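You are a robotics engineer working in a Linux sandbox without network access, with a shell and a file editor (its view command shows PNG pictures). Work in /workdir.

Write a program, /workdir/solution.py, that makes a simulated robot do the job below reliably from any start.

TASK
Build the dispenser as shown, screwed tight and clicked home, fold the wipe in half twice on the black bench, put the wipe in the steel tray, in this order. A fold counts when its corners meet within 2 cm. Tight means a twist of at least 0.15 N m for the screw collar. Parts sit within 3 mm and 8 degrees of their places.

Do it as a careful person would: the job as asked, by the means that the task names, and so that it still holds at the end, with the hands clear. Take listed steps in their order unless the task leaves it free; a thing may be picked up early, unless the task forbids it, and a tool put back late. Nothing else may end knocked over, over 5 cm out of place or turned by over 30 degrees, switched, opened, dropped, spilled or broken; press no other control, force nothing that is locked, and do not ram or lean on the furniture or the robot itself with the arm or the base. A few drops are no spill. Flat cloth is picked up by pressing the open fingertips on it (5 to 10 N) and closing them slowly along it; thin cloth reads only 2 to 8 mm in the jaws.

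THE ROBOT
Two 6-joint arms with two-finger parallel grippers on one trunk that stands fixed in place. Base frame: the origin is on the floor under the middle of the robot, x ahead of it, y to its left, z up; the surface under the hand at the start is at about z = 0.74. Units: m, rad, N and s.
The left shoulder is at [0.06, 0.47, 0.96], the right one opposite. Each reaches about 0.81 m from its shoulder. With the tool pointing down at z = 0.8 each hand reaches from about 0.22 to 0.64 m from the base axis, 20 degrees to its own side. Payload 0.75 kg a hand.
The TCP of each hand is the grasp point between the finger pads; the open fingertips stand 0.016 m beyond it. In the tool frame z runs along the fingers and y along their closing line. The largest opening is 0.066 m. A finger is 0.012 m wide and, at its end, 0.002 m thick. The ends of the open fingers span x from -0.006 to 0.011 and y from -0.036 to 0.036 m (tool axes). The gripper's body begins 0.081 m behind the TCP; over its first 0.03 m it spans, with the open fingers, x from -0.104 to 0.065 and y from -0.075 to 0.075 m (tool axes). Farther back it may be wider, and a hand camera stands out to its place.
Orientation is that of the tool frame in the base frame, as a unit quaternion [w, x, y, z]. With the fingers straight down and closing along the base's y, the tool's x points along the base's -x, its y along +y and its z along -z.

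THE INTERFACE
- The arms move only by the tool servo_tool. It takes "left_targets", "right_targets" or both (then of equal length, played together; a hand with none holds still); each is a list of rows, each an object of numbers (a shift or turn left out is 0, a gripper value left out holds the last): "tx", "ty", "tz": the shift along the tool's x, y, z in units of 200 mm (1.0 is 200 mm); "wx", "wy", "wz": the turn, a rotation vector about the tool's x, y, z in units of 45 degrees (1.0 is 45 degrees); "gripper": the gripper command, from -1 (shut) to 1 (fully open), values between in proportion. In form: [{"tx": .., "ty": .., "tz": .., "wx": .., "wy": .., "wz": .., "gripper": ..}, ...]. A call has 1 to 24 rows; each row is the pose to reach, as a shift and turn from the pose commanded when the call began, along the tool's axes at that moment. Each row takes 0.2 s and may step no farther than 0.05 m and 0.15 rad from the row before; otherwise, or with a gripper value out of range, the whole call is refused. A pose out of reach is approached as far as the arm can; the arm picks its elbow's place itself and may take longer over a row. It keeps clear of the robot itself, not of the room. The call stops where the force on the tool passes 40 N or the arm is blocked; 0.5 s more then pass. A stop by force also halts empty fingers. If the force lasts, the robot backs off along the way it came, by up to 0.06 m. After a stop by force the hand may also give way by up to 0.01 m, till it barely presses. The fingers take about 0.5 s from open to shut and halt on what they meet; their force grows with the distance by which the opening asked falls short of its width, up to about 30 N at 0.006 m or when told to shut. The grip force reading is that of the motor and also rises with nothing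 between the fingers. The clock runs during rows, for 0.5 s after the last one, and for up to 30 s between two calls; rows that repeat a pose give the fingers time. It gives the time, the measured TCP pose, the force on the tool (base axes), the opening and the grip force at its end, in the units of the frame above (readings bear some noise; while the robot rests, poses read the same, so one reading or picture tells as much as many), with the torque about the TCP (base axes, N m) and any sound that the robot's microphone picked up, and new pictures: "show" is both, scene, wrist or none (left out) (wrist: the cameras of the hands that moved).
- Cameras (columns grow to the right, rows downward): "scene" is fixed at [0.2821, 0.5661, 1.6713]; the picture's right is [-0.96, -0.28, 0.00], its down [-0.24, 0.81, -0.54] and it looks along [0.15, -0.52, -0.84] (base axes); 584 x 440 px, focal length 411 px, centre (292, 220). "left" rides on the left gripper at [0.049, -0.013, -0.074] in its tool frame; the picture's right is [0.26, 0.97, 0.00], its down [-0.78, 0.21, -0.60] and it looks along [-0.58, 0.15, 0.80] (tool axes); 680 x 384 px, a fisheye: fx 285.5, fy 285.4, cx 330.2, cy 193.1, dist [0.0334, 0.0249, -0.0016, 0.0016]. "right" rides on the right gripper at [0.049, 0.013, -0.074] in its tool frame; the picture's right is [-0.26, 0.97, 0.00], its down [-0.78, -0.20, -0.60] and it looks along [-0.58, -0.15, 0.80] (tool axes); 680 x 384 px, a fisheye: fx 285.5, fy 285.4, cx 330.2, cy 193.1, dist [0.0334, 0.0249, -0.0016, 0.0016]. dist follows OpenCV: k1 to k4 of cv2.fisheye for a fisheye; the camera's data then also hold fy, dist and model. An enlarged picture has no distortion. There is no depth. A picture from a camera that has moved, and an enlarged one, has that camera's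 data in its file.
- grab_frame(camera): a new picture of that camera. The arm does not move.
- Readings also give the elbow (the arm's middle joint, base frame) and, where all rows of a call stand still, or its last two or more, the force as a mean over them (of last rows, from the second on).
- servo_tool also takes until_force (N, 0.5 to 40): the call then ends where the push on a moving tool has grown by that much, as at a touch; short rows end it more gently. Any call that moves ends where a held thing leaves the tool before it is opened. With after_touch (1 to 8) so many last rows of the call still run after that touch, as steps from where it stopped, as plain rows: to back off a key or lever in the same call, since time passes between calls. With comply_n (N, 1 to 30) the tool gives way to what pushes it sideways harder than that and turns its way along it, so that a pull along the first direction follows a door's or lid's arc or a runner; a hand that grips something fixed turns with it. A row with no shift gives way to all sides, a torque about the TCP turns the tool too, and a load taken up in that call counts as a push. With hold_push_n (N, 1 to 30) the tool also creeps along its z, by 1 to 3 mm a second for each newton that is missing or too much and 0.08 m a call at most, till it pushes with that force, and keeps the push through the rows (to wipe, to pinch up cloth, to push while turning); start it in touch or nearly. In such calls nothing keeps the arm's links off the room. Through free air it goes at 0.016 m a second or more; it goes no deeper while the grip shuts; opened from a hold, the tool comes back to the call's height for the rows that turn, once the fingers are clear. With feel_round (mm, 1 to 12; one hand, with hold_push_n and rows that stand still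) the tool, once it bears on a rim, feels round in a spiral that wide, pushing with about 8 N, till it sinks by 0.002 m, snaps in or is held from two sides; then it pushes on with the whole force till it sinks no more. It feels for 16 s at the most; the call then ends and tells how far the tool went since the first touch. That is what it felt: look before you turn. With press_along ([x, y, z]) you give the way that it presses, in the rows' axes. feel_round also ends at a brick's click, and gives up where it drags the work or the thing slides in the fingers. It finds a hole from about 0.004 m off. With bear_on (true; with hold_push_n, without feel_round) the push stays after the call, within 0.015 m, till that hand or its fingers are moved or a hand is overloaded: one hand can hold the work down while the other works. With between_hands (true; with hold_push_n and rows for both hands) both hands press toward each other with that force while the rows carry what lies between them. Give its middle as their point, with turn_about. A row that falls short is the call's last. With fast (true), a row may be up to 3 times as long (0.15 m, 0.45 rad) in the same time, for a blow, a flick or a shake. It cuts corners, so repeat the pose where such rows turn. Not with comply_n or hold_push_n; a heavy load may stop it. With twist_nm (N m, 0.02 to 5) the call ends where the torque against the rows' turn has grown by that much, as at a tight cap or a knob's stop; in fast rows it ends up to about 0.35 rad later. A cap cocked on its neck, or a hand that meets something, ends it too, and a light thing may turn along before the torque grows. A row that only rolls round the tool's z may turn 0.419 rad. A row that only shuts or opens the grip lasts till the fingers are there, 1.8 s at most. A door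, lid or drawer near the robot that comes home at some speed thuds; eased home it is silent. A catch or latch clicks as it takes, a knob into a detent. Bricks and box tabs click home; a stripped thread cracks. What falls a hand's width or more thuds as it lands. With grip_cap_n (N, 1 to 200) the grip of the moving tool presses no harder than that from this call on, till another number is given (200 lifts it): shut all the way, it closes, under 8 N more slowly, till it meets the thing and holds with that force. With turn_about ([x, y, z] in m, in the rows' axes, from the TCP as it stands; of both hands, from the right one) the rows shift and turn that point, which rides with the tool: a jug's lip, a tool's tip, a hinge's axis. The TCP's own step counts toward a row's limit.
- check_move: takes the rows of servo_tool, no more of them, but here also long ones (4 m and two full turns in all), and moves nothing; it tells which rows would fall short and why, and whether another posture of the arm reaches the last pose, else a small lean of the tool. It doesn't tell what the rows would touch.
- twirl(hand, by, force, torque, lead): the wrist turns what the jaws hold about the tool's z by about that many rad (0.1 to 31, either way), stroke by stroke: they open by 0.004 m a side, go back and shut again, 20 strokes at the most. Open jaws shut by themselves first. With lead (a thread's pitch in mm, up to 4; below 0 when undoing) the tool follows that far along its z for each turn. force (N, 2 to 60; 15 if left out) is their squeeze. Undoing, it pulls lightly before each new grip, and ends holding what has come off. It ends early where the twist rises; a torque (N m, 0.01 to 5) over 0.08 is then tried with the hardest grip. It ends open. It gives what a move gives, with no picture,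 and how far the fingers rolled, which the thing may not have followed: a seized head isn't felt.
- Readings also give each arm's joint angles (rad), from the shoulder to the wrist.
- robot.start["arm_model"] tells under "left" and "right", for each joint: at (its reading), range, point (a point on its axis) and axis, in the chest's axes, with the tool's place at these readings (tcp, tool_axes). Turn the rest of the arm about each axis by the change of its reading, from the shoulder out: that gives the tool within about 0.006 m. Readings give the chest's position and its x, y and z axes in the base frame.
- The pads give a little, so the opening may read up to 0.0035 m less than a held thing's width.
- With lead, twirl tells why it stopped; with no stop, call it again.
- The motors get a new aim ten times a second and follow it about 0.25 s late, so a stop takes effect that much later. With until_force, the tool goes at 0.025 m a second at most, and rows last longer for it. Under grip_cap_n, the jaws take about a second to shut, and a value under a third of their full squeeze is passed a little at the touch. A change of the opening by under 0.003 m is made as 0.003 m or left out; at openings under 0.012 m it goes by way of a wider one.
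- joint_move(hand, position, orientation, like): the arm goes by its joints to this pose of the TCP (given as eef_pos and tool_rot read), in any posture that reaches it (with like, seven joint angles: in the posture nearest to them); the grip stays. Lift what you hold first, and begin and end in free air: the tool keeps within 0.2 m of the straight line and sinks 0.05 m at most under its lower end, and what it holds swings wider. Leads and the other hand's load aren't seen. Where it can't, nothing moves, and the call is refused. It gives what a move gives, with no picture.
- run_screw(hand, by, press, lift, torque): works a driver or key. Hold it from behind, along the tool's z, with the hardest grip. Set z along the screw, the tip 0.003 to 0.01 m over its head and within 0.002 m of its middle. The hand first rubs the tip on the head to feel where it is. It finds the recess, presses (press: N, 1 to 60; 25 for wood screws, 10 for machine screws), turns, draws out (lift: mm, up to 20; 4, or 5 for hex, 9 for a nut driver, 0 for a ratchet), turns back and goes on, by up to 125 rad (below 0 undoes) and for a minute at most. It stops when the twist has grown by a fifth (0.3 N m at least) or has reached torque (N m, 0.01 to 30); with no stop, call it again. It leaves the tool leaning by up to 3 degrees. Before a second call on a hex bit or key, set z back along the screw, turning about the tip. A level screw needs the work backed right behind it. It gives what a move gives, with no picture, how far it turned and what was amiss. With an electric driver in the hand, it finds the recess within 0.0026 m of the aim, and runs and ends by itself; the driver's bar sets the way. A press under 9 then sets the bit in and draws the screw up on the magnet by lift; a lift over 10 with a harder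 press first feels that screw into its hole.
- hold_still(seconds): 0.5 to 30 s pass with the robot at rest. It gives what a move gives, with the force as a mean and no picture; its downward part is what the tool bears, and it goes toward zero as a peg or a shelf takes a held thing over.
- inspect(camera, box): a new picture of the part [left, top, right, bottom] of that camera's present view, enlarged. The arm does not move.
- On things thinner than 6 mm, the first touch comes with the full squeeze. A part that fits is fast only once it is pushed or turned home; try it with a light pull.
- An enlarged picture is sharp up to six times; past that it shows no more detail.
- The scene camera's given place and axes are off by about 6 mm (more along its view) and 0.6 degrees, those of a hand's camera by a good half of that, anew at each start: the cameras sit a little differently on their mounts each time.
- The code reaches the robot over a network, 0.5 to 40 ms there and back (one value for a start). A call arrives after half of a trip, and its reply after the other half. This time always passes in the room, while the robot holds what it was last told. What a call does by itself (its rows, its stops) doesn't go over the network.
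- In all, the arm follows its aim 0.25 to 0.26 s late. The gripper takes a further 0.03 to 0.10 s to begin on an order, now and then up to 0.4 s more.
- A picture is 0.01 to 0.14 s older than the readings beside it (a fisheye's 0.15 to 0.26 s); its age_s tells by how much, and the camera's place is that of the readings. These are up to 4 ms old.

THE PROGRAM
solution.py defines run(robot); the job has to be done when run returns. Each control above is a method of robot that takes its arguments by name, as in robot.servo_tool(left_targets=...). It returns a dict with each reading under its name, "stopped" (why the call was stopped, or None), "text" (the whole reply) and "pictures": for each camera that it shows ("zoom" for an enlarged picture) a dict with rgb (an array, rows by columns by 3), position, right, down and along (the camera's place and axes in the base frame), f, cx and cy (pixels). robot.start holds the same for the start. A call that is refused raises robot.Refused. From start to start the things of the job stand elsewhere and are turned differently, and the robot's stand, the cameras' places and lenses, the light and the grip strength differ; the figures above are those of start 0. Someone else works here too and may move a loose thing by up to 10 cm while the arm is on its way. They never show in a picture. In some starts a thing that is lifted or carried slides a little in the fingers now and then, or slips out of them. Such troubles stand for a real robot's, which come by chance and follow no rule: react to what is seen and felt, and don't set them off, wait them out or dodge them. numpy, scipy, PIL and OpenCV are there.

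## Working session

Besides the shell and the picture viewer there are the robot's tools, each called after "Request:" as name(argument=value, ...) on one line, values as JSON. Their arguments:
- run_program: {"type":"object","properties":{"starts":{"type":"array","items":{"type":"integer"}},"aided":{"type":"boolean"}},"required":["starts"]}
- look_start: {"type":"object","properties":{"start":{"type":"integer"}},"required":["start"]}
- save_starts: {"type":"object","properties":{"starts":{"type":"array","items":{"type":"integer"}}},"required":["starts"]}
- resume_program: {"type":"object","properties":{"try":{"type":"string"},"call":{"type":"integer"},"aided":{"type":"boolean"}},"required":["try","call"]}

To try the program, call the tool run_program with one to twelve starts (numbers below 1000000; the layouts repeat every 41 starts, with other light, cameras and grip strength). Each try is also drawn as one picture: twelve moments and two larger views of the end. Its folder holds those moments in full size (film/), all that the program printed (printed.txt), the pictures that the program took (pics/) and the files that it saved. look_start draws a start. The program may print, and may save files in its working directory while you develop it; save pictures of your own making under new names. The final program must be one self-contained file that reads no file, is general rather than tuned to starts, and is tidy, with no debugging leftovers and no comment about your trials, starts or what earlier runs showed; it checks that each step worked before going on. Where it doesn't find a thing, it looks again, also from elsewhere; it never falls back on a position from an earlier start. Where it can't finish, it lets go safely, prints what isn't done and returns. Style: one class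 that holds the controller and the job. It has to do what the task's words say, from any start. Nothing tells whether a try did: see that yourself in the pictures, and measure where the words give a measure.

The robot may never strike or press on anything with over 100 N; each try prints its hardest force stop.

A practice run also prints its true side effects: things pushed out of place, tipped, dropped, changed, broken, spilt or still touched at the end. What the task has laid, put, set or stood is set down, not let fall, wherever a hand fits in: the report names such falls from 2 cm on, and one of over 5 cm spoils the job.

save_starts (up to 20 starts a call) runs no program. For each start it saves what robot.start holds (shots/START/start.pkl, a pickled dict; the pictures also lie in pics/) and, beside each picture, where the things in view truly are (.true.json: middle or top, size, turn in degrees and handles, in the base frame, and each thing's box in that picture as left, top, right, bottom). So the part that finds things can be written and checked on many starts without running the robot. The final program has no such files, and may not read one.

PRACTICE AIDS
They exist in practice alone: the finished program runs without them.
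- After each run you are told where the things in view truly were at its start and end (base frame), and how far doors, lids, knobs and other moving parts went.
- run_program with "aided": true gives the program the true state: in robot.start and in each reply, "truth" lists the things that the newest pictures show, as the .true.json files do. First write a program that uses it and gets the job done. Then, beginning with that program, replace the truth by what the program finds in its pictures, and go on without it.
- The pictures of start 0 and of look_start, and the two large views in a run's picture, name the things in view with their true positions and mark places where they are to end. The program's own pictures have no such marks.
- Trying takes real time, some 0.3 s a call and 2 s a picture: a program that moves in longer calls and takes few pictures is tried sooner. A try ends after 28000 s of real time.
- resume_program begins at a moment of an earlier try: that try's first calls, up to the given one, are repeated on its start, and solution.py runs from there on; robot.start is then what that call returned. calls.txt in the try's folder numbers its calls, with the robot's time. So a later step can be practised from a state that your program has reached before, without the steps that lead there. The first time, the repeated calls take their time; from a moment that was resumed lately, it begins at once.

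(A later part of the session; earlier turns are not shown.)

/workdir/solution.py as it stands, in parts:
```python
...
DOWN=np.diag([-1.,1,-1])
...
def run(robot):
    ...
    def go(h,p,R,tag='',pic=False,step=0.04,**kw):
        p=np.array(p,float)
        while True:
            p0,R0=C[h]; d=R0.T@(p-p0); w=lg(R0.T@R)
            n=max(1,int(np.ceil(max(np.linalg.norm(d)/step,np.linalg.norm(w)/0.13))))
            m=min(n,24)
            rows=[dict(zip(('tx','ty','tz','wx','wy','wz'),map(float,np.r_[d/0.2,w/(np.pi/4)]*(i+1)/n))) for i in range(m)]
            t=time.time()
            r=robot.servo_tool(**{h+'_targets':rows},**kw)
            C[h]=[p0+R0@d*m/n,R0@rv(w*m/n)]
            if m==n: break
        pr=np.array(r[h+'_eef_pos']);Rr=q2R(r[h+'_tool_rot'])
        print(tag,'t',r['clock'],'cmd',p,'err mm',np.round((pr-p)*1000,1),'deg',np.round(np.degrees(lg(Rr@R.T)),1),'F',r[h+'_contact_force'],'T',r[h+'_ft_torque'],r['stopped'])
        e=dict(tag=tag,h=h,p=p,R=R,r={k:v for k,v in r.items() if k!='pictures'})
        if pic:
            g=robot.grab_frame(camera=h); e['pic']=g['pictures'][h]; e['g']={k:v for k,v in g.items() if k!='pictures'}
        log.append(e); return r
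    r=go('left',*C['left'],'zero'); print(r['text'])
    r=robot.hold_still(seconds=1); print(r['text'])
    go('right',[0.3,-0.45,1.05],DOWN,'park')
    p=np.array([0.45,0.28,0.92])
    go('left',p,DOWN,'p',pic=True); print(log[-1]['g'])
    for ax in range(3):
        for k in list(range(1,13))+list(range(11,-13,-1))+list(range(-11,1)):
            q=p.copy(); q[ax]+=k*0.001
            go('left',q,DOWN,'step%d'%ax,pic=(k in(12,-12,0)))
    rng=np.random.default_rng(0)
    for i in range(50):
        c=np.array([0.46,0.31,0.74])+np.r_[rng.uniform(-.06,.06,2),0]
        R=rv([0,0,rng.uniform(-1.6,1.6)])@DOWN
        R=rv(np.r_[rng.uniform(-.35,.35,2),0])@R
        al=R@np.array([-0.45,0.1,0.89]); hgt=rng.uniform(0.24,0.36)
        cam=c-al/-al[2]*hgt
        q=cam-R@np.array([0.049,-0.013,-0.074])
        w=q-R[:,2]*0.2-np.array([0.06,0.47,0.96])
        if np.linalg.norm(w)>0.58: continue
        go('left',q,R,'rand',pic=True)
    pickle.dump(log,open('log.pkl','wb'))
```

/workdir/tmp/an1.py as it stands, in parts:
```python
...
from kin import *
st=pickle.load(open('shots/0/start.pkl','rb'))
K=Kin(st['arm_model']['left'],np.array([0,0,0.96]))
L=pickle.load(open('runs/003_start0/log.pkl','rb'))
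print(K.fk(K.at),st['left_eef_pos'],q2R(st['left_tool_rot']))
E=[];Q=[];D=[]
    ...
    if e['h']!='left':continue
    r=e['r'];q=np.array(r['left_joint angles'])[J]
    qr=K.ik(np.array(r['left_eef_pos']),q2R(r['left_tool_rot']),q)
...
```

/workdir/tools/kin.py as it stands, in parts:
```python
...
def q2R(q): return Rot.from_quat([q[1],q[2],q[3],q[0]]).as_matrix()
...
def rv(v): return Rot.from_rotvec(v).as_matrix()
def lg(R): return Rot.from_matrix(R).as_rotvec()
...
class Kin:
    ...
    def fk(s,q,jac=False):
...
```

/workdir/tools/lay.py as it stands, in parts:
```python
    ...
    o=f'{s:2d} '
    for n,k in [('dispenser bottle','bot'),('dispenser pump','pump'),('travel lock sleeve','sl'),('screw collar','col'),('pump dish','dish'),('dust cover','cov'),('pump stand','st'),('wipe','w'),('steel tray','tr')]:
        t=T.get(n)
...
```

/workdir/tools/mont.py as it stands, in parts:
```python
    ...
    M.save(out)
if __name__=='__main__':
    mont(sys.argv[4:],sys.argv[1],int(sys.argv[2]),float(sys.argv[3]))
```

View /workdir/tmp/a.png

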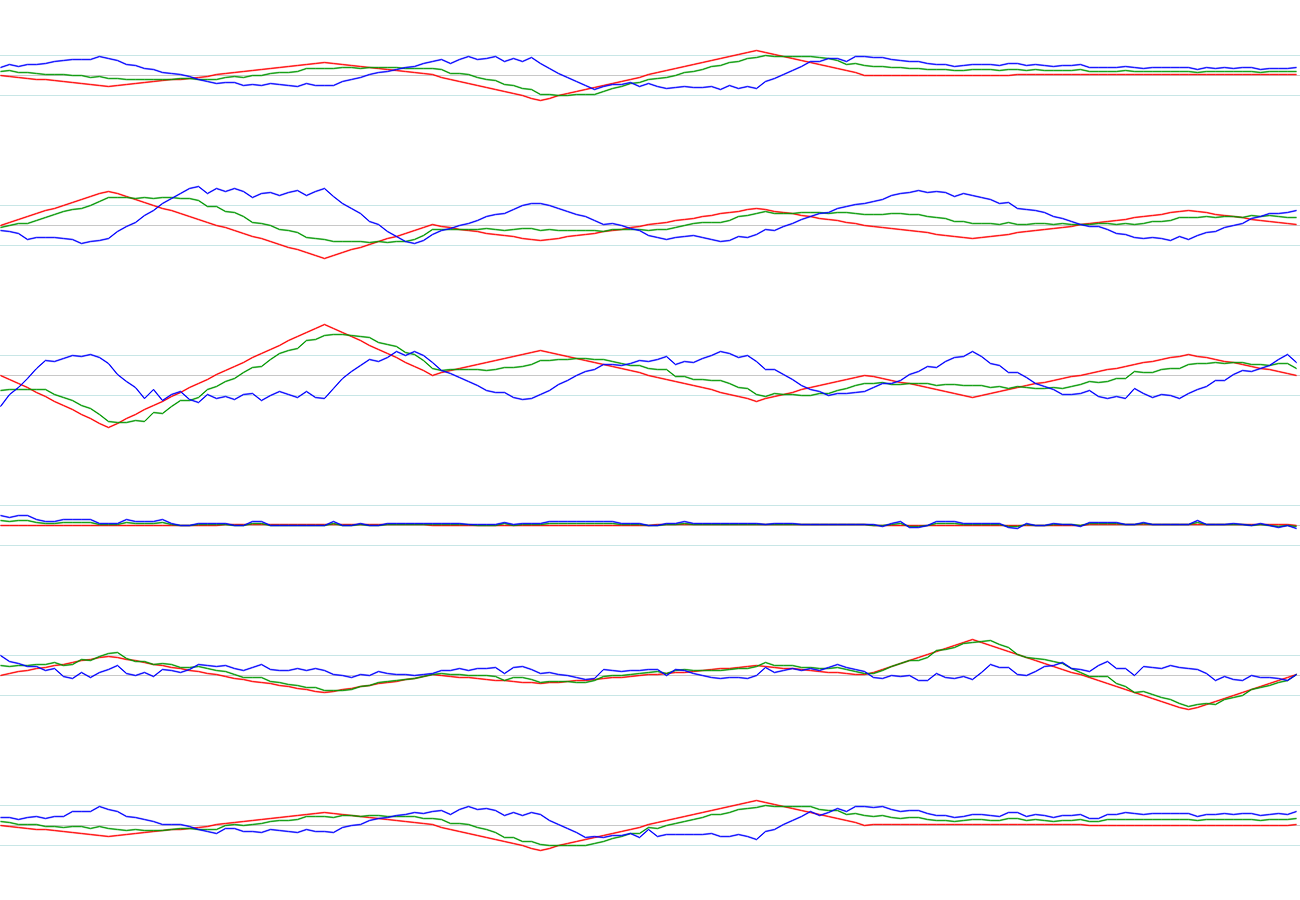

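View /workdir/tmp/b.png

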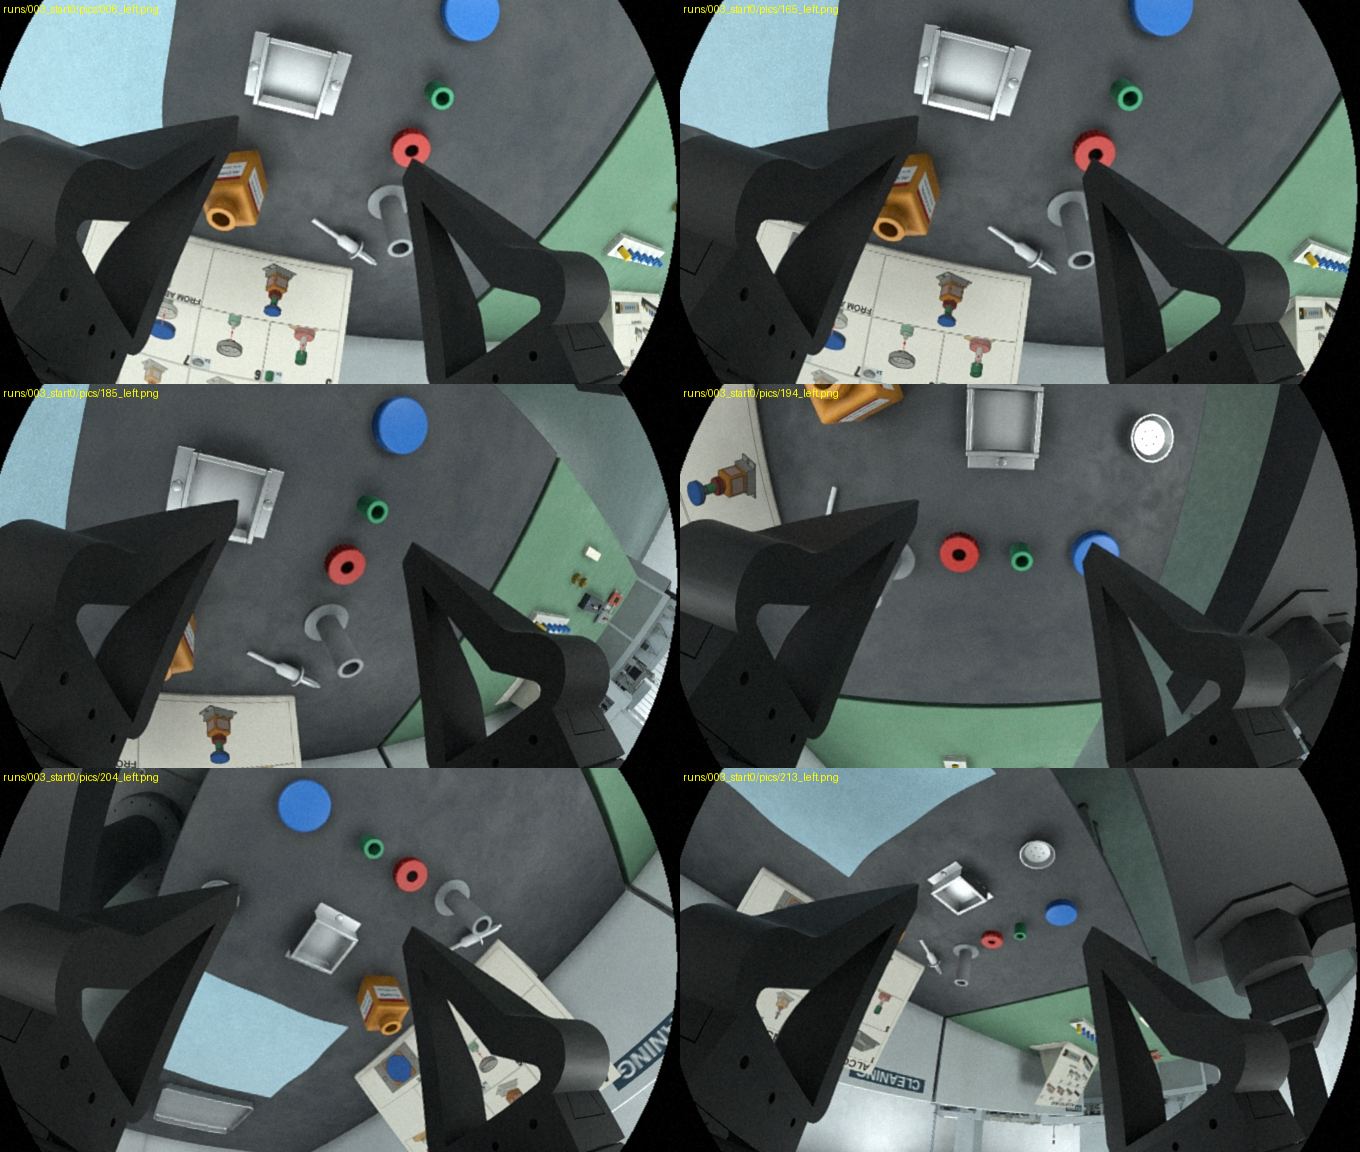

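```bash
cd /workdir; cat > tools/ba.py <<'EOF'
import sys,pickle,cv2; sys.path.insert(0,'tools')
from kin import *
from scipy.sparse import lil_matrix,coo_matrix
from scipy.sparse.linalg import spsolve
import scipy.sparse as sp
def rays(pic,uv):
    x=(uv[:,0]-pic['cx'])/pic['f'];y=(uv[:,1]-pic['cy'])/pic['fy'];td=np.hypot(x,y);k=pic['dist'];t=td.copy()
    for _ in range(20):
        t2=t*t; t=t-(t*(1+t2*(k[0]+t2*(k[1]+t2*(k[2]+t2*k[3]))))-td)/(1+t2*(3*k[0]+t2*(5*k[1]+t2*(7*k[2]+9*t2*k[3]))))
    s=np.sin(t)/np.maximum(td,1e-9); return np.c_[x*s,y*s,np.cos(t)]
def campose(p): return np.array(p['position']),Rot.from_matrix(np.array([p['right'],p['down'],p['along']]).T).as_matrix()
def run(L,off=0.0):
    n=len(L)
    st=np.array([e['pic']['rgb'].max(2) for e in L]); mask=(np.percentile(st,90,axis=0)>75).astype(np.uint8); mask=cv2.erode(mask,np.ones((9,9)),borderValue=0,borderType=cv2.BORDER_CONSTANT)
    T={t['name']:t for e in L for t in e['g']['truth']}
    anch=[];
    for i,e in enumerate(L):
        hsv=cv2.cvtColor(e['pic']['rgb'],cv2.COLOR_RGB2HSV);H,S,V=[hsv[...,k].astype(int) for k in range(3)]
        p,R=campose(e['pic'])
        for name,m in[('dust cover',(H>100)&(H<118)&(S>120)),('screw collar',((H<6)|(H>172))&(S>110)),('travel lock sleeve',(H>65)&(H<88)&(S>120)),('dispenser bottle',(H>8)&(H<25)&(S>120))]:
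            m=cv2.morphologyEx((m&(V>45)).astype(np.uint8),cv2.MORPH_CLOSE,np.ones((3,3)))
            X=np.array(T[name]['centre']);d=R.T@(X-p);dist=np.linalg.norm(d);d/=dist;best=None
            for c in cv2.findContours(m,cv2.RETR_EXTERNAL,cv2.CHAIN_APPROX_NONE)[0]:
                h=cv2.convexHull(c);M=cv2.moments(h)
                if M['m00']<0.6*np.pi*(T[name]['size'][0]/2/dist*285)**2 or not mask[c[:,0,1],c[:,0,0]].all():continue
                r=rays(e['pic'],np.array([[M['m10']/M['m00'],M['m01']/M['m00']]])+off)[0]
                if r@d>np.cos(0.15) and(best is None or r@d>best@d):best=r
            if best is not None: anch.append((i,X,best,0.3 if 'bottle' in name else 1))
    sift=cv2.SIFT_create(contrastThreshold=0.02);F=[]
    for e in L:
        k,d=sift.detectAndCompute(cv2.cvtColor(e['pic']['rgb'],cv2.COLOR_RGB2GRAY),mask); F.append((rays(e['pic'],np.array([x.pt for x in k])-0.25+off),d))
    par={}
    def find(a):
        while par.setdefault(a,a)!=a:a=par[a]
        return a
    bf=cv2.BFMatcher()
    for i in range(n):
        for j in range(i):
            m=[(a.queryIdx,a.trainIdx) for a,b in bf.knnMatch(F[i][1],F[j][1],k=2) if a.distance<0.72*b.distance]
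            if len(m)<20:continue
            m=np.array(m);a=F[i][0][m[:,0]];b=F[j][0][m[:,1]]
            E,inl=cv2.findEssentialMat(a[:,:2]/a[:,2:],b[:,:2]/b[:,2:],np.eye(3),cv2.RANSAC,0.999,0.003)
            if inl.sum()<15:continue
            for u,v in m[inl[:,0]>0]:par[find((i,u))]=find((j,v))
    tr={}
    for a in list(par):tr.setdefault(find(a),[]).append(a)
    tr=[t for t in tr.values() if len(t)>=3 and len({a for a,_ in t})==len(t)]
    P0=np.array([campose(e['pic'])[0] for e in L]);R0=np.array([campose(e['pic'])[1] for e in L]);P=P0.copy();R=R0.copy()
    for i in range(n):
        a=[x for x in anch if x[0]==i]
        if len(a)>=2:R[i]=Rot.align_vectors([(x[1]-P[i])/np.linalg.norm(x[1]-P[i]) for x in a],[x[2] for x in a])[0].as_matrix()
    X=[];ob=[]
    for t in tr:
        A=np.zeros((3,3));b=np.zeros(3)
        for i,u in t:
            d=R[i]@F[i][0][u];M=np.eye(3)-np.outer(d,d);A+=M;b+=M@P[i]
        A+=1e-3*np.eye(3);b+=1e-3*(P[i]+d*0.7)
        x=np.linalg.solve(A,b)
        if (x-P[i])@d<0.15:x=P[i]+d*1.5
        for i,u in t:ob.append((i,len(X),F[i][0][u],1))
        X.append(x)
    nf=len(X)
    for i,x,r,w in anch: ob.append((i,len(X),r,w));X.append(x)
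    X=np.array(X);ci=np.array([o[0] for o in ob]);pi=np.array([o[1] for o in ob]);rr=np.array([o[2] for o in ob]);w0=np.array([o[3] for o in ob])
    sk=lambda v:np.cross(v[:,None,:],-np.eye(3)[None])
    for it in range(40):
        d=X[pi]-P[ci];l=np.linalg.norm(d,axis=1);d/=l[:,None];o=np.einsum('nij,nj->ni',R[ci],rr);res=(d-o)*285
        e=np.linalg.norm(res,axis=1);c=max(0.7,20*0.8**it);w=w0/np.sqrt(1+(e/c)**2)
        M=(np.eye(3)-d[:,:,None]*d[:,None,:])/l[:,None,None]*285
        Jb=np.concatenate([-M,sk(o)*285,M*(pi<nf)[:,None,None]],2)*w[:,None,None]
        cols=np.concatenate([ci[:,None]*6+np.arange(6),n*6+pi[:,None]*3+np.arange(3)],1)
        Jm=coo_matrix((Jb.ravel(),(np.repeat(np.arange(3*len(ob)),9),np.repeat(cols[:,None,:],3,1).ravel())),shape=(3*len(ob),n*6+3*len(X))).tocsr()
        dx=-spsolve((Jm.T@Jm+sp.eye(Jm.shape[1])*100).tocsc(),Jm.T@(res*w[:,None]).ravel())
        dc=dx[:n*6].reshape(n,6);P+=dc[:,:3];R=rv(dc[:,3:])@R;X+=dx[n*6:].reshape(-1,3)
    print('tracks',nf,'obs',len(ob),'med',np.median(e),'anchor med',np.median(e[pi>=nf]),len(anch))
    return P0,R0,P,R,np.bincount(ci[e<1.5],minlength=n)
if __name__=='__main__':
    L=[e for e in pickle.load(open(sys.argv[1]+'/log.pkl','rb')) if 'pic' in e]
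    P0,R0,P,R,cnt=run(L)
    out=[]
    for i,e in enumerate(L):
        r=e['r'];pt=np.array(r['left_eef_pos']);Rt=q2R(r['left_tool_rot']);dR=R[i]@R0[i].T;pt1=P[i]+dR@(pt-P0[i])
        q=np.array(r['left_joint angles'])[J]
        if len(sys.argv)<3: print(e['tag'],cnt[i],np.round(q,2),'dTCP',np.round((pt1-pt)*1000,1),'dR',np.round(np.degrees(lg(dR)),2),'in tool',np.round(np.degrees(Rt.T@lg(dR)),2))
        out.append(dict(q=q,p=pt,R=Rt,pt=pt1,Rt=dR@Rt,cnt=cnt[i],pc=e['p'],Rc=e['R'],tag=e['tag']))
    pickle.dump(out,open(sys.argv[1]+'/ba.pkl','wb'))
EOF
time python3 tools/ba.py runs/003_start0
```

```text
tracks 1015 obs 6461 med 0.2791679997689023 anchor med 0.36590304068734614 144
p 183 [0.46 0.32 1.59 0.   1.22 0.46] dTCP [-10.2   1.1  18.7] dR [-0.76 -0.34  1.16] in tool [ 0.76 -0.34 -1.16]
step0 173 [0.45 0.35 1.56 0.   1.23 0.45] dTCP [-4.7  4.1  7.3] dR [-0.88 -0.43  1.53] in tool [ 0.88 -0.43 -1.53]
step0 196 [0.45 0.35 1.59 0.   1.22 0.45] dTCP [-3.8  4.1  7.4] dR [-0.85 -0.52  1.54] in tool [ 0.87 -0.51 -1.54]
step0 160 [0.46 0.31 1.64 0.   1.2  0.46] dTCP [-3.2  4.   7.7] dR [-0.88 -0.44  1.53] in tool [ 0.9  -0.43 -1.53]
step0 193 [0.46 0.32 1.61 0.   1.22 0.46] dTCP [-4.3  4.8  7.6] dR [-0.87 -0.41  1.53] in tool [ 0.87 -0.41 -1.53]
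step1 173 [0.43 0.32 1.61 0.   1.21 0.43] dTCP [-4.5  3.2  7.7] dR [-0.89 -0.45  1.43] in tool [ 0.89 -0.45 -1.43]
step1 193 [0.45 0.32 1.61 0.   1.22 0.45] dTCP [-3.5  5.1  7.6] dR [-0.89 -0.45  1.5 ] in tool [ 0.9  -0.44 -1.49]
step1 185 [0.47 0.34 1.58 0.   1.22 0.47] dTCP [-3.7  4.7  8.2] dR [-0.88 -0.38  1.57] in tool [ 0.89 -0.38 -1.57]
step1 203 [0.46 0.34 1.59 0.   1.22 0.46] dTCP [-4.2  3.5  7.8] dR [-0.88 -0.48  1.54] in tool [ 0.88 -0.48 -1.54]
step2 164 [0.46 0.33 1.59 0.   1.25 0.46] dTCP [-3.6  4.4  7.7] dR [-0.86 -0.42  1.53] in tool [ 0.89 -0.4  -1.52]
step2 190 [0.46 0.33 1.59 0.   1.22 0.46] dTCP [-3.6  4.4  7.7] dR [-0.91 -0.49  1.56] in tool [ 0.9  -0.5  -1.56]
step2 190 [0.46 0.34 1.61 0.   1.18 0.46] dTCP [-3.9  4.2  7.6] dR [-0.87 -0.42  1.56] in tool [ 0.85 -0.42 -1.57]
step2 185 [0.46 0.34 1.61 0.   1.22 0.46] dTCP [-4.   4.3  6.7] dR [-0.87 -0.44  1.54] in tool [ 0.89 -0.43 -1.53]
rand 16 [-0.33  0.54  0.94  0.28  1.98 -1.72] dTCP [-3.1 -2.6 -5.3] dR [ 0.35 -0.28  4.07] in tool [-1.59 -0.7  -3.7 ]
rand 49 [ 0.56  0.57  1.3  -0.13  1.63  0.71] dTCP [-0.7 11.9 12.2] dR [-1.83 -1.02 -0.3 ] in tool [ 1.89 -0.88  0.38]
rand 38 [0.39 0.66 0.95 0.3  1.69 1.12] dTCP [-3.2  3.8  8.5] dR [-0.1  -0.01  1.52] in tool [ 0.58  0.07 -1.41]
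rand 24 [-0.24  0.19  1.58  0.24  1.56 -1.77] dTCP [4.7 3.1 3.4] dR [-0.18  1.11  3.33] in tool [ 0.21 -0.6  -3.46]
rand 65 [ 0.4   0.25  1.67 -0.13  1.31 -0.74] dTCP [-0.9 18.5 10.6] dR [-2.65 -0.61  1.14] in tool [ 0.61 -2.64 -1.15]
rand 31 [0.36 0.37 1.48 0.12 1.31 1.72] dTCP [-7.3 -9.1  6.4] dR [ 2.26 -0.89 -0.44] in tool [ 0.41 -2.4   0.4 ]
rand 191 [ 1.   -0.01  1.85 -0.31  1.44  0.72] dTCP [0.6 4.3 7.9] dR [-1.64 -0.78  3.43] in tool [ 0.98 -0.11 -3.75]
rand 13 [0.27 0.35 1.67 0.26 1.35 1.09] dTCP [-13.4  -5.8   3.5] dR [ 1.89 -2.92  1.31] in tool [ 1.53 -3.16 -1.22]
rand 117 [ 0.94  0.1   1.94 -0.3   1.18  0.92] dTCP [1.8 5.9 7.1] dR [-2.07  0.35  3.98] in tool [ 1.47  1.02 -4.12]
rand 69 [ 0.4  -0.17  2.03 -0.11  1.19 -0.87] dTCP [-2.8 -1.3  4.4] dR [-0.88 -1.06  3.66] in tool [-0.7  -0.62 -3.79]
rand 110 [-0.21 -0.24  2.01  0.26  1.53 -0.68] dTCP [-2.5  8.6  0.9] dR [ 0.01 -0.27  0.9 ] in tool [-0.15 -0.49 -0.78]
rand 104 [ 0.32 -0.11  1.84  0.09  1.48  0.31] dTCP [-7.2 20.6  7.1] dR [-2.31 -0.37 -0.15] in tool [ 2.28 -0.36  0.38]
rand 60 [0.59 0.44 1.16 0.02 1.57 1.41] dTCP [-10.6  13.6  11.4] dR [-1.39 -0.31 -0.62] in tool [1.16 0.79 0.66]
rand 82 [ 1.29  0.33  1.31 -0.35  1.72  1.95] dTCP [8.1 6.2 9.4] dR [-2.5   0.16  2.49] in tool [ 0.75  1.86 -2.9 ]
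rand 101 [ 0.74  0.38  1.44 -0.18  1.47  2.02] dTCP [-16.3 -12.1  15.2] dR [-0.55 -0.98 -1.11] in tool [1.33 0.15 0.84]
rand 144 [ 0.17 -0.15  1.88 -0.03  1.38 -0.57] dTCP [-0.9  1.9  4.5] dR [-0.52 -0.99  3.68] in tool [-0.33 -0.94 -3.71]
rand 20 [0.16 0.12 2.02 0.39 1.12 0.3 ] dTCP [-3.2  8.2  7.1] dR [-0.45 -0.22  0.39] in tool [ 0.58 -0.14 -0.23]
rand 17 [0.22 0.68 1.11 0.35 1.53 1.54] dTCP [-10.1   1.3   7.1] dR [ 0.29 -1.17  0.04] in tool [ 1.05 -0.54  0.24]
rand 81 [ 0.7   0.31  1.61 -0.15  1.14  2.25] dTCP [-4.5 -3.5  9.7] dR [-1.53  0.05  1.36] in tool [-0.01  1.3  -1.59]
rand 77 [ 0.07  0.19  1.61  0.17  1.4  -1.16] dTCP [0.4 5.5 5.2] dR [-0.75  0.09  3.44] in tool [-0.08 -1.08 -3.35]
rand 90 [ 0.17  0.32  1.44  0.11  1.59 -0.52] dTCP [-1.5 11.7  4.7] dR [-1.37 -1.48 -0.29] in tool [ 0.07 -1.92  0.69]
rand 48 [0.44 0.65 1.09 0.05 1.65 0.6 ] dTCP [-2.   5.7 10.6] dR [-0.83 -0.03  1.41] in tool [ 1.13  0.24 -1.16]
rand 53 [ 0.31 -0.01  1.82 -0.23  1.36 -1.09] dTCP [3.7 1.1 5.8] dR [-1.03 -0.29  3.55] in tool [ 0.6  -0.77 -3.58]
rand 70 [ 0.49 -0.32  2.14 -0.18  1.23 -0.81] dTCP [10.4 10.9  8.2] dR [-0.53  0.2   1.1 ] in tool [ 0.39 -0.27 -1.14]
rand 51 [0.39 0.31 1.57 0.29 1.09 1.44] dTCP [-9.4  4.   8.7] dR [-0.34 -0.22 -1.16] in tool [0.05 0.44 1.14]
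rand 74 [ 0.51 -0.15  1.92  0.04  1.16  1.39] dTCP [ 8.3 -4.2  1.3] dR [-2.41  0.88  3.06] in tool [ 0.84  1.73 -3.5 ]
rand 173 [ 0.72  0.22  1.74 -0.35  1.33  0.35] dTCP [-4.7  6.1 10.3] dR [-2.26 -0.51  4.  ] in tool [ 1.94 -0.   -4.19]
rand 43 [ 0.37  0.51  1.33 -0.06  1.49 -0.77] dTCP [-1.4  5.4  6.4] dR [-0.4  -1.17  1.81] in tool [-0.59 -1.02 -1.85]
rand 82 [ 0.83 -0.31  2.17 -0.21  1.18  1.1 ] dTCP [1.9 4.4 4.6] dR [-1.4   0.19 -0.47] in tool [1.4  0.45 0.17]
rand 149 [ 0.94  0.31  1.39 -0.32  1.29  2.54] dTCP [-8.4  4.6 11.3] dR [-0.81  0.14 -0.67] in tool [-0.08  0.99  0.36]
rand 118 [ 0.08  0.29  1.65  0.24  1.32 -0.57] dTCP [-3.4  1.   6.9] dR [-0.78 -0.39  3.42] in tool [ 0.39 -1.6  -3.13]
rand 27 [0.27 0.3  1.48 0.3  1.31 1.68] dTCP [-3.   3.2  6.9] dR [-0.09  0.22 -0.91] in tool [-0.47  0.12  0.81]
rand 94 [ 0.61 -0.28  2.26 -0.34  1.04 -0.62] dTCP [-0.   5.2  7.8] dR [-1.64 -0.36  2.25] in tool [ 0.2  -0.91 -2.65]
rand 42 [ 0.79  0.44  1.39 -0.08  1.38  1.99] dTCP [-4.7  4.3 10.7] dR [-0.48 -0.14 -1.12] in tool [0.42 0.35 1.1 ]
rand 47 [0.65 0.29 1.42 0.02 1.44 1.33] dTCP [-5.1 -5.4  4.9] dR [-0.7  -0.73  3.88] in tool [ 1.08 -0.13 -3.86]
rand 78 [ 0.58 -0.16  1.9  -0.18  1.51 -0.36] dTCP [-0.9  6.   7.7] dR [-1.06 -0.7   1.54] in tool [ 0.3  -1.06 -1.66]
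rand 40 [0.45 0.36 1.37 0.11 1.61 1.39] dTCP [-7.3  3.8  9.4] dR [-0.44 -0.27 -1.23] in tool [ 0.31 -0.02  1.3 ]
rand 54 [ 0.34  0.15  1.82 -0.26  1.19 -0.95] dTCP [-0.4  1.2  7.6] dR [-0.93 -0.67  3.76] in tool [ 0.34 -0.6  -3.87]
rand 41 [0.24 0.56 1.28 0.12 1.54 0.16] dTCP [-5.   6.9  7.7] dR [ 0.22 -0.84 -0.93] in tool [-0.52 -0.76  0.88]
rand 19 [0.3  0.55 1.27 0.18 1.51 1.23] dTCP [-2.8 -0.2  4.6] dR [ 0.67  0.02 -0.82] in tool [-0.57 -0.63  0.63]
rand 68 [ 0.32 -0.02  2.17  0.31  0.87  0.28] dTCP [3.4 4.2 6.7] dR [-0.28  1.31  3.19] in tool [ 0.01  0.42 -3.43]
rand 57 [ 0.19  0.4   1.2  -0.09  1.79 -0.97] dTCP [-4.4  3.1  1.8] dR [-0.89 -0.87  3.22] in tool [ 0.24 -1.65 -3.02]
rand 104 [ 0.81  0.56  0.95 -0.2   1.64  1.95] dTCP [-2.7  8.  10.1] dR [-1.22  0.24 -0.64] in tool [0.38 1.26 0.48]
rand 144 [ 0.22 -0.13  2.08  0.32  1.12 -0.26] dTCP [-0.6 -0.9  5.9] dR [-0.1  -0.11  4.14] in tool [-0.44 -1.27 -3.92]
rand 47 [ 0.46  0.27  1.47 -0.21  1.65 -0.73] dTCP [-4.5  6.7  4.9] dR [-2.47 -1.22  4.1 ] in tool [ 1.07 -2.81 -3.92]
real	2m44.441s
user	2m47.829s
sys	0m1.446s
```

```bash
cd /workdir; cat > tmp/an2.py <<'EOF'
import sys,pickle; sys.path.insert(0,'tools')
from kin import *
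st=pickle.load(open('shots/0/start.pkl','rb'))
K=Kin(st['arm_model']['left'],np.array([0,0,0.96]))
L=pickle.load(open('runs/003_start0/ba.pkl','rb'))
D=[];S=[];Q=[]
for a,e in zip(L,L[1:]):
    if e['tag']!='rand' or e['cnt']<35:continue
    p,R,Jm,_=K.fk(e['q'],True)
    dq=np.linalg.solve(Jm,np.r_[e['pt']-e['p'],lg(e['Rt']@e['R'].T)])
    d=np.r_[e['pc']-a['pc'],lg(e['Rc']@a['Rc'].T)];n=max(np.linalg.norm(d[:3])/0.04,np.linalg.norm(d[3:])/0.13)
    v=np.linalg.solve(Jm,d/n)
    D.append(dq*1000);S.append(v*1000);Q.append(e['q'])
D=np.array(D);S=np.array(S);Q=np.array(Q)
import cv2
im=np.full((2*300,6*260,3),255,np.uint8)
for j in range(6):
    for r,X in enumerate((S,Q)):
        x=X[:,j];lo,hi=x.min(),x.max();f=lambda v:int(j*260+15+(v-lo)/(hi-lo)*230)
        for y in range(-60,61,10):cv2.line(im,(j*260+10,r*300+150-y*2),(j*260+250,r*300+150-y*2),(225,225,225) if y else (0,0,0))
        if lo<0<hi:cv2.line(im,(f(0),r*300),(f(0),r*300+300),(0,0,0))
        cv2.putText(im,'j%d %.2f..%.2f'%(j+1,lo,hi),(j*260+10,r*300+15),0,0.45,(0,0,0))
        for k in range(len(x)):cv2.circle(im,(f(x[k]),int(r*300+150-D[k,j]*2)),3,(0,0,255) if S[k,j]>0 else (255,0,0),-1)
cv2.imwrite('tmp/a.png',im)
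EOF
python3 tmp/an2.py
```

```text
(no output)
```

View /workdir/tmp/a.png

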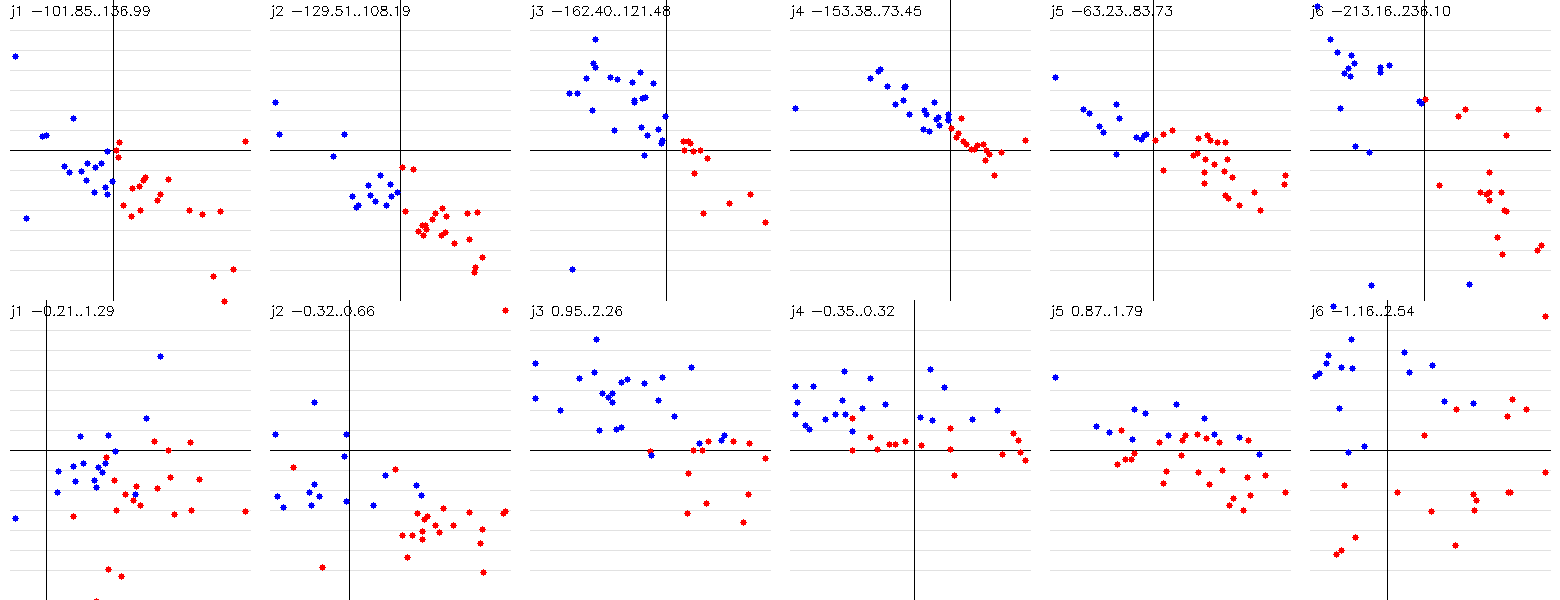

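```bash
cd /workdir; python3 - <<'EOF'
s=open('solution.py').read()
a=s.index("    r=go('left',*C['left'],'zero')"); b=s.index("    rng=np")
s=s[:a]+"    go('right',[0.3,-0.45,1.05],DOWN,'park')\n"+s[b:]
s=s.replace("        pr=np.array(r[h","        r0=r; r=robot.hold_still(seconds=0.5)\n        pr=np.array(r[h").replace("e=dict(tag=tag,","e=dict(r0=r0,tag=tag,")
s=s.replace("range(50)","range(46)").replace("rng.uniform(-.35,.35,2)","rng.uniform(-.5,.5,2)").replace("if np.linalg.norm(w)>0.58: continue","if np.linalg.norm(w)>0.59 or np.linalg.norm(w[:2])<0.16 or q[2]<0.89: continue")
s=s.replace("pickle.dump(log","pickle.dump(s,open('start.pkl','wb')); pickle.dump(log").replace("        print(tag,","        0 and print(tag,")
open('solution.py','w').write(s)
EOF
```

```text
(no output)
```

Request:
run_program(starts=[0,41,82], aided=true)

```text
start 0: the program ran to its end; ended at 156 s after 122 calls; force stops 0; side effects: none; picture: runs/004_start0/film.png
truly, at the start (base frame, m): dispenser bottle middle [0.59, 0.209, 0.783], turned -68.0 degrees; dispenser pump middle [0.66, 0.358, 0.752], turned 157.0 degrees; travel lock sleeve middle [0.44, 0.381, 0.752], turned -84.0 degrees; screw collar middle [0.506, 0.38, 0.747], turned -166.0 degrees; pump dish middle [0.322, 0.244, 0.75], turned 137.0 degrees; dust cover middle [0.355, 0.378, 0.747], turned -147.0 degrees; wipe middle [0.456, -0.036, 0.74], its own corners [[0.306, 0.127, 0.741], [0.294, -0.175, 0.741], [0.597, -0.193, 0.741], [0.609, 0.11, 0.741]], 100% lying open; black bench top [0.602, 0.0, 0.74], turned -90.0 degrees; tray top [0.46, -0.335, 0.744], turned -90.0 degrees; steel tray middle [0.46, -0.335, 0.751], turned -90.0 degrees; pump stand middle [0.585, 0.39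, 0.779], turned -90.0 degrees
truly, at the end (base frame, m): dispenser bottle middle [0.59, 0.209, 0.783], turned -68.0 degrees; dispenser pump middle [0.66, 0.358, 0.752], turned 157.0 degrees; travel lock sleeve middle [0.44, 0.381, 0.752], turned -84.0 degrees; screw collar middle [0.506, 0.38, 0.747], turned -166.0 degrees; pump dish middle [0.322, 0.244, 0.75], turned 137.0 degrees; dust cover middle [0.355, 0.378, 0.747], turned -147.0 degrees; wipe middle [0.456, -0.036, 0.74], its own corners [[0.306, 0.127, 0.741], [0.294, -0.175, 0.741], [0.597, -0.193, 0.741], [0.609, 0.11, 0.741]], 100% lying open; black bench top [0.602, 0.0, 0.74], turned -90.0 degrees; tray top [0.46, -0.335, 0.744], turned -90.0 degrees; pump stand middle [0.585, 0.39, 0.779], turned -90.0 degrees; steel tray middle [0.46, -0.335, 0.751], turned -90.0 degrees; dispenser leaflet middle [0.822, 0.181, 0.873], turned -89.0 degrees

start 41: the program ran to its end; ended at 159 s after 122 calls; force stops 0; side effects: none; picture: runs/004_start41/film.png
truly, at the start (base frame, m): dispenser bottle middle [0.59, 0.209, 0.783], turned -68.0 degrees; dispenser pump middle [0.66, 0.358, 0.752], turned 157.0 degrees; travel lock sleeve middle [0.44, 0.381, 0.752], turned -84.0 degrees; screw collar middle [0.506, 0.38, 0.747], turned -166.0 degrees; pump dish middle [0.322, 0.244, 0.75], turned 137.0 degrees; dust cover middle [0.355, 0.378, 0.747], turned -147.0 degrees; wipe middle [0.456, -0.036, 0.74], its own corners [[0.306, 0.127, 0.741], [0.294, -0.175, 0.741], [0.597, -0.193, 0.741], [0.609, 0.11, 0.741]], 100% lying open; black bench top [0.602, 0.0, 0.74], turned -90.0 degrees; tray top [0.46, -0.335, 0.744], turned -90.0 degrees; steel tray middle [0.46,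 -0.335, 0.751], turned -90.0 degrees; pump stand middle [0.585, 0.39, 0.779], turned -90.0 degrees
truly, at the end (base frame, m): dispenser bottle middle [0.59, 0.209, 0.783], turned -68.0 degrees; dispenser pump middle [0.66, 0.358, 0.752], turned 157.0 degrees; travel lock sleeve middle [0.44, 0.381, 0.752], turned -84.0 degrees; screw collar middle [0.506, 0.38, 0.747], turned -166.0 degrees; pump dish middle [0.322, 0.244, 0.75], turned 137.0 degrees; dust cover middle [0.355, 0.378, 0.747], turned -147.0 degrees; wipe middle [0.456, -0.036, 0.74], its own corners [[0.306, 0.127, 0.741], [0.294, -0.175, 0.741], [0.597, -0.193, 0.741], [0.609, 0.11, 0.741]], 100% lying open; black bench top [0.602, 0.0, 0.74], turned -90.0 degrees; tray top [0.46, -0.335, 0.744], turned -90.0 degrees; pump stand middle [0.585, 0.39, 0.779], turned -90.0 degrees; steel tray middle [0.46, -0.335, 0.751], turned -90.0 degrees; dispenser leaflet middle [0.822, 0.181, 0.873], turned -89.0 degrees

start 82: the program ran to its end; ended at 156 s after 122 calls; force stops 0; side effects: none; picture: runs/004_start82/film.png
truly, at the start (base frame, m): dispenser bottle middle [0.59, 0.209, 0.783], turned -68.0 degrees; dispenser pump middle [0.66, 0.358, 0.752], turned 157.0 degrees; travel lock sleeve middle [0.44, 0.381, 0.752], turned -84.0 degrees; screw collar middle [0.506, 0.38, 0.747], turned -166.0 degrees; pump dish middle [0.322, 0.244, 0.75], turned 137.0 degrees; dust cover middle [0.355, 0.378, 0.747], turned -147.0 degrees; wipe middle [0.456, -0.036, 0.74], its own corners [[0.306, 0.127, 0.741], [0.294, -0.175, 0.741], [0.597, -0.193, 0.741], [0.609, 0.11, 0.741]], 100% lying open; black bench top [0.602, 0.0, 0.74], turned -90.0 degrees; tray top [0.46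, -0.335, 0.744], turned -90.0 degrees; steel tray middle [0.46, -0.335, 0.751], turned -90.0 degrees; pump stand middle [0.585, 0.39, 0.779], turned -90.0 degrees
truly, at the end (base frame, m): dispenser bottle middle [0.59, 0.209, 0.783], turned -68.0 degrees; dispenser pump middle [0.66, 0.358, 0.752], turned 157.0 degrees; travel lock sleeve middle [0.44, 0.381, 0.752], turned -84.0 degrees; screw collar middle [0.506, 0.38, 0.747], turned -166.0 degrees; pump dish middle [0.322, 0.244, 0.75], turned 137.0 degrees; dust cover middle [0.355, 0.378, 0.747], turned -147.0 degrees; wipe middle [0.456, -0.036, 0.74], its own corners [[0.306, 0.127, 0.741], [0.294, -0.175, 0.741], [0.597, -0.193, 0.741], [0.609, 0.11, 0.741]], 100% lying open; black bench top [0.602, 0.0, 0.74], turned -90.0 degrees; pump stand middle [0.585, 0.39, 0.779], turned -90.0 degrees; steel tray middle [0.46, -0.335, 0.751], turned -90.0 degrees; dispenser leaflet middle [0.822, 0.181, 0.873], turned -89.0 degrees
```

```bash
cd /workdir; ls runs; for d in $(ls -d runs/* | tail -3); do OMP_NUM_THREADS=1 python3 tools/ba.py $d q & done; wait
```

```text
001_start0
003_start0
004_start0
004_start41
004_start82
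tracks 688 obs 3410 med 0.22796347949657397 anchor med 0.3710811289454545 110
tracks 672 obs 3474 med 0.2463736790456707 anchor med 0.3596307554183436 121
tracks 745 obs 3875 med 0.2529911662730822 anchor med 0.31900341336712124 114
```

```bash
cd /workdir; cat > tmp/an3.py <<'EOF'
import sys,pickle; sys.path.insert(0,'tools')
from kin import *
import cv2
im=np.full((6*160,6*260,3),255,np.uint8)
for n,d in enumerate(['004_start0','004_start41','004_start82']):
  st=pickle.load(open(f'runs/{d}/start.pkl','rb'))
  K=Kin(st['arm_model']['left'],np.array([0,0,0.96]))
  pic=st['pictures']['left'];Rt=q2R(st['left_tool_rot']);print(Rt.T@(pic['position']-st['left_eef_pos']),Rt.T@pic['along'],pic['f'],pic['cx'],pic['cy'],pic['dist'],st['pictures']['scene']['position'])
  L=pickle.load(open(f'runs/{d}/ba.pkl','rb'))
  rows=[];S=[];Q=[];D=[]
  for a,e in zip(L,L[1:]):
    if e['cnt']<35:continue
    p,R,Jm,P=K.fk(e['q'],True)
    err=np.r_[e['pt']-e['p'],lg(e['Rt']@e['R'].T)]
    dd=np.r_[e['pc']-a['pc'],lg(e['Rc']@a['Rc'].T)];nn=max(np.linalg.norm(dd[:3])/0.04,np.linalg.norm(dd[3:])/0.13)
    v=np.linalg.solve(Jm,dd/nn)
    Z=np.zeros((3,3));M=np.block([[R,Z],[Z,R]])
    A=Jm[3:].T; masses=[(2,(P[1]+P[2])/2,0.8),(3,(P[2]+P[4])/2,0.75),(6,p-R[:,2]*0.12,0.8)]
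    g=np.array([sum(m*A[j]@np.cross(c-P[j],[0,0,-9.81]) for k,c,m in masses if j<k) for j in range(6)])
    rows.append((err,Jm,M,Jm*np.sign(v),(Jm*g)[:,1:5],Jm*(e['q']-[0.5,.3,1.5,0,1.4,.5]),R));S.append(v);Q.append(e['q'])
  W=np.array([1,1,1,.25,.25,.25])*1000
  for name,sel in[('off',[1]),('off+mount',[1,2]),('+back',[1,2,3]),('+grav',[1,2,4]),('+back+grav',[1,2,3,4]),('all',[1,2,3,4,5])]:
    A=np.vstack([np.hstack([r[k] for k in sel])*W[:,None] for r in rows]);b=np.concatenate([r[0]*W for r in rows])
    w=np.ones(len(b))
    for _ in range(5):
        x=np.linalg.solve(A.T@(A*w[:,None])+np.eye(A.shape[1])*400,A.T@(b*w));res=b-A@x;w=1/(1+(res/1.5)**2)
    res=res.reshape(-1,6)
    print(name,np.round(np.median(np.abs(res),0)*1.48,2),np.round(x*1000,1))
    if name=='off+mount': D=np.array([np.linalg.solve(r[1],e/W) for r,e in zip(rows,res)])*1000
  S=np.array(S);Q=np.array(Q)
  for j in range(6):
    for r,X in enumerate((S,Q)):
        y0=(r*3+n)*160+80
        x=X[:,j];lo,hi=x.min(),x.max();f=lambda v:int(j*260+15+(v-lo)/(hi-lo)*230)
        for y in range(-15,16,5):cv2.line(im,(j*260+10,y0-y*4),(j*260+250,y0-y*4),(225,225,225) if y else (0,0,0))
        for k in range(len(x)):cv2.circle(im,(f(x[k]),int(y0-D[k,j]*4)),3,(0,0,255) if S[k,j]>0 else (255,0,0),-1)
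cv2.imwrite('tmp/a.png',im)
EOF
python3 tmp/an3.py
```

```text
[ 0.0476 -0.013  -0.0727] [-0.5777  0.1533  0.8017] 285.5 330.2 193.1 [ 0.0334  0.0249 -0.0016  0.0016] [0.2821 0.5661 1.6713]
off [4.45 5.37 4.16 2.18 2.41 0.95] [-13.7 -25.4   7.1  12.6   1.4   9.7]
off+mount [0.97 1.52 3.58 2.06 2.2  0.88] [-10.3 -15.8   9.6  10.4  -7.8   6.8   3.6   4.   -5.1   4.9  -0.4  -6.8]
+back [0.73 1.45 2.28 1.83 2.23 0.87] [-10.3 -16.2  10.5  10.4  -8.8   6.8   3.6   4.   -5.4   6.2  -0.5  -6.8   0.2   3.5  -1.8   1.6  -0.2   0.4]
+grav [0.99 1.16 2.32 1.56 2.71 0.93] [-10.3 -31.   -0.8  10.2  -6.8   6.7   3.8   3.9  -4.7   6.1  -0.4  -6.7   2.6   3.2  -1.2  16.2]
+back+grav [0.87 1.06 2.07 1.75 2.39 0.86] [-10.4 -29.6   8.9  10.3  -7.1   6.7   3.8   4.   -4.8   6.1   0.2  -6.7   0.3  -0.3  -2.    1.4   0.2   0.3   2.4   0.3   2.3  19.2]
all [0.66 1.26 2.02 1.74 2.11 0.9 ] [-10.1 -55.3  31.   10.   -0.    7.1   3.1   3.7  -2.8   5.5   1.6  -7.1  -0.4   0.   -1.7   1.   -0.4  -1.5   6.3  -7.4 -10.6  31.    9.1 -21.5  -1.7  -5.6  -1.9   3.4]
[ 0.0487 -0.0121 -0.073 ] [-0.5764  0.1529  0.8027] 285.5 330.2 193.1 [ 0.0334  0.0249 -0.0016  0.0016] [0.3435 0.7916 1.4311]
off [2.93 4.34 3.65 1.83 4.08 1.14] [-12.2 -22.1  -3.5  12.4   7.9   0.6]
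off+mount [1.39 1.16 3.11 2.34 2.89 1.09] [-14.4 -11.   -1.9  12.5  -2.9  -1.    2.7   2.8  -4.9  -2.1   2.9   1. ]
+back [1.22 1.43 2.57 2.25 3.01 0.9 ] [-14.4 -11.7  -0.8  12.6  -3.9  -1.2   2.7   2.8  -5.   -1.1   2.8   1.2  -0.1   2.   -1.6   0.9   0.    1.1]
+grav [1.11 1.41 2.91 2.29 2.38 0.93] [-14.5 -21.9  10.9  12.8  -2.7  -1.2   2.7   2.7  -4.7  -1.6   3.2   1.2   1.9  -3.6  -6.9  14.4]
+back+grav [1.26 1.68 2.42 2.24 2.48 0.87] [-14.4 -21.6  24.9  13.1  -3.3  -1.3   2.7   2.8  -5.   -1.8   3.4   1.3  -0.2  -1.   -1.8   1.    0.2   0.9   1.8  -7.7  -6.   16. ]
all [1.34 1.79 2.36 2.06 2.53 0.75] [-14.3 -21.5  39.4  12.9  -1.9  -1.    2.6   2.7  -4.8  -2.1   4.1   1.   -0.3  -1.   -1.9   0.9  -0.4  -0.3   1.7 -12.    2.2  36.8   2.    0.   -0.4   6.3   7.2   2. ]
[ 0.0484 -0.012  -0.0724] [-0.5778  0.1537  0.8016] 285.5 330.2 193.1 [ 0.0334  0.0249 -0.0016  0.0016] [0.1606 1.1033 1.5547]
off [0.99 1.65 3.78 2.02 2.5  0.56] [ -9.7  -9.5   4.6  12.6 -10.3  10.1]
off+mount [0.54 1.1  3.38 1.71 2.68 0.48] [ -7.5 -13.3   4.2   8.9  -6.    6.5  -1.4   0.    1.5   7.    1.1  -6.5]
+back [0.6  0.96 1.69 1.32 1.78 0.75] [ -7.8 -12.9   5.4   9.5  -7.6   6.1  -1.4  -0.    1.4   7.6   1.4  -6.1   0.    2.9  -2.1   1.3  -1.1   0.8]
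+grav [0.42 0.93 2.86 1.28 2.47 0.55] [ -7.4 -23.9  -2.5   8.9  -6.1   6.4  -1.4   0.    1.7   7.6   1.1  -6.4   2.1   2.2  -2.1   8.9]
+back+grav [0.6  1.12 2.43 1.17 2.22 0.66] [ -7.8 -18.8  15.1   9.6  -7.    6.1  -1.5   0.    1.6   7.2   1.9  -6.1   0.1   1.   -2.2   1.5  -0.9   0.7   1.1  -3.    0.8   8.3]
all [0.59 1.   1.87 1.33 2.15 0.63] [-7.6 -7.8 26.4  9.6 -3.2  6.3 -1.7  0.1  2.4  6.9  1.9 -6.3 -0.   0.9 -2.5  1.4 -1.2 -0.  -0.9 -7.2 -3.1 25.4  2.8 12.   3.4 -1.5  9.1  1.4]
```

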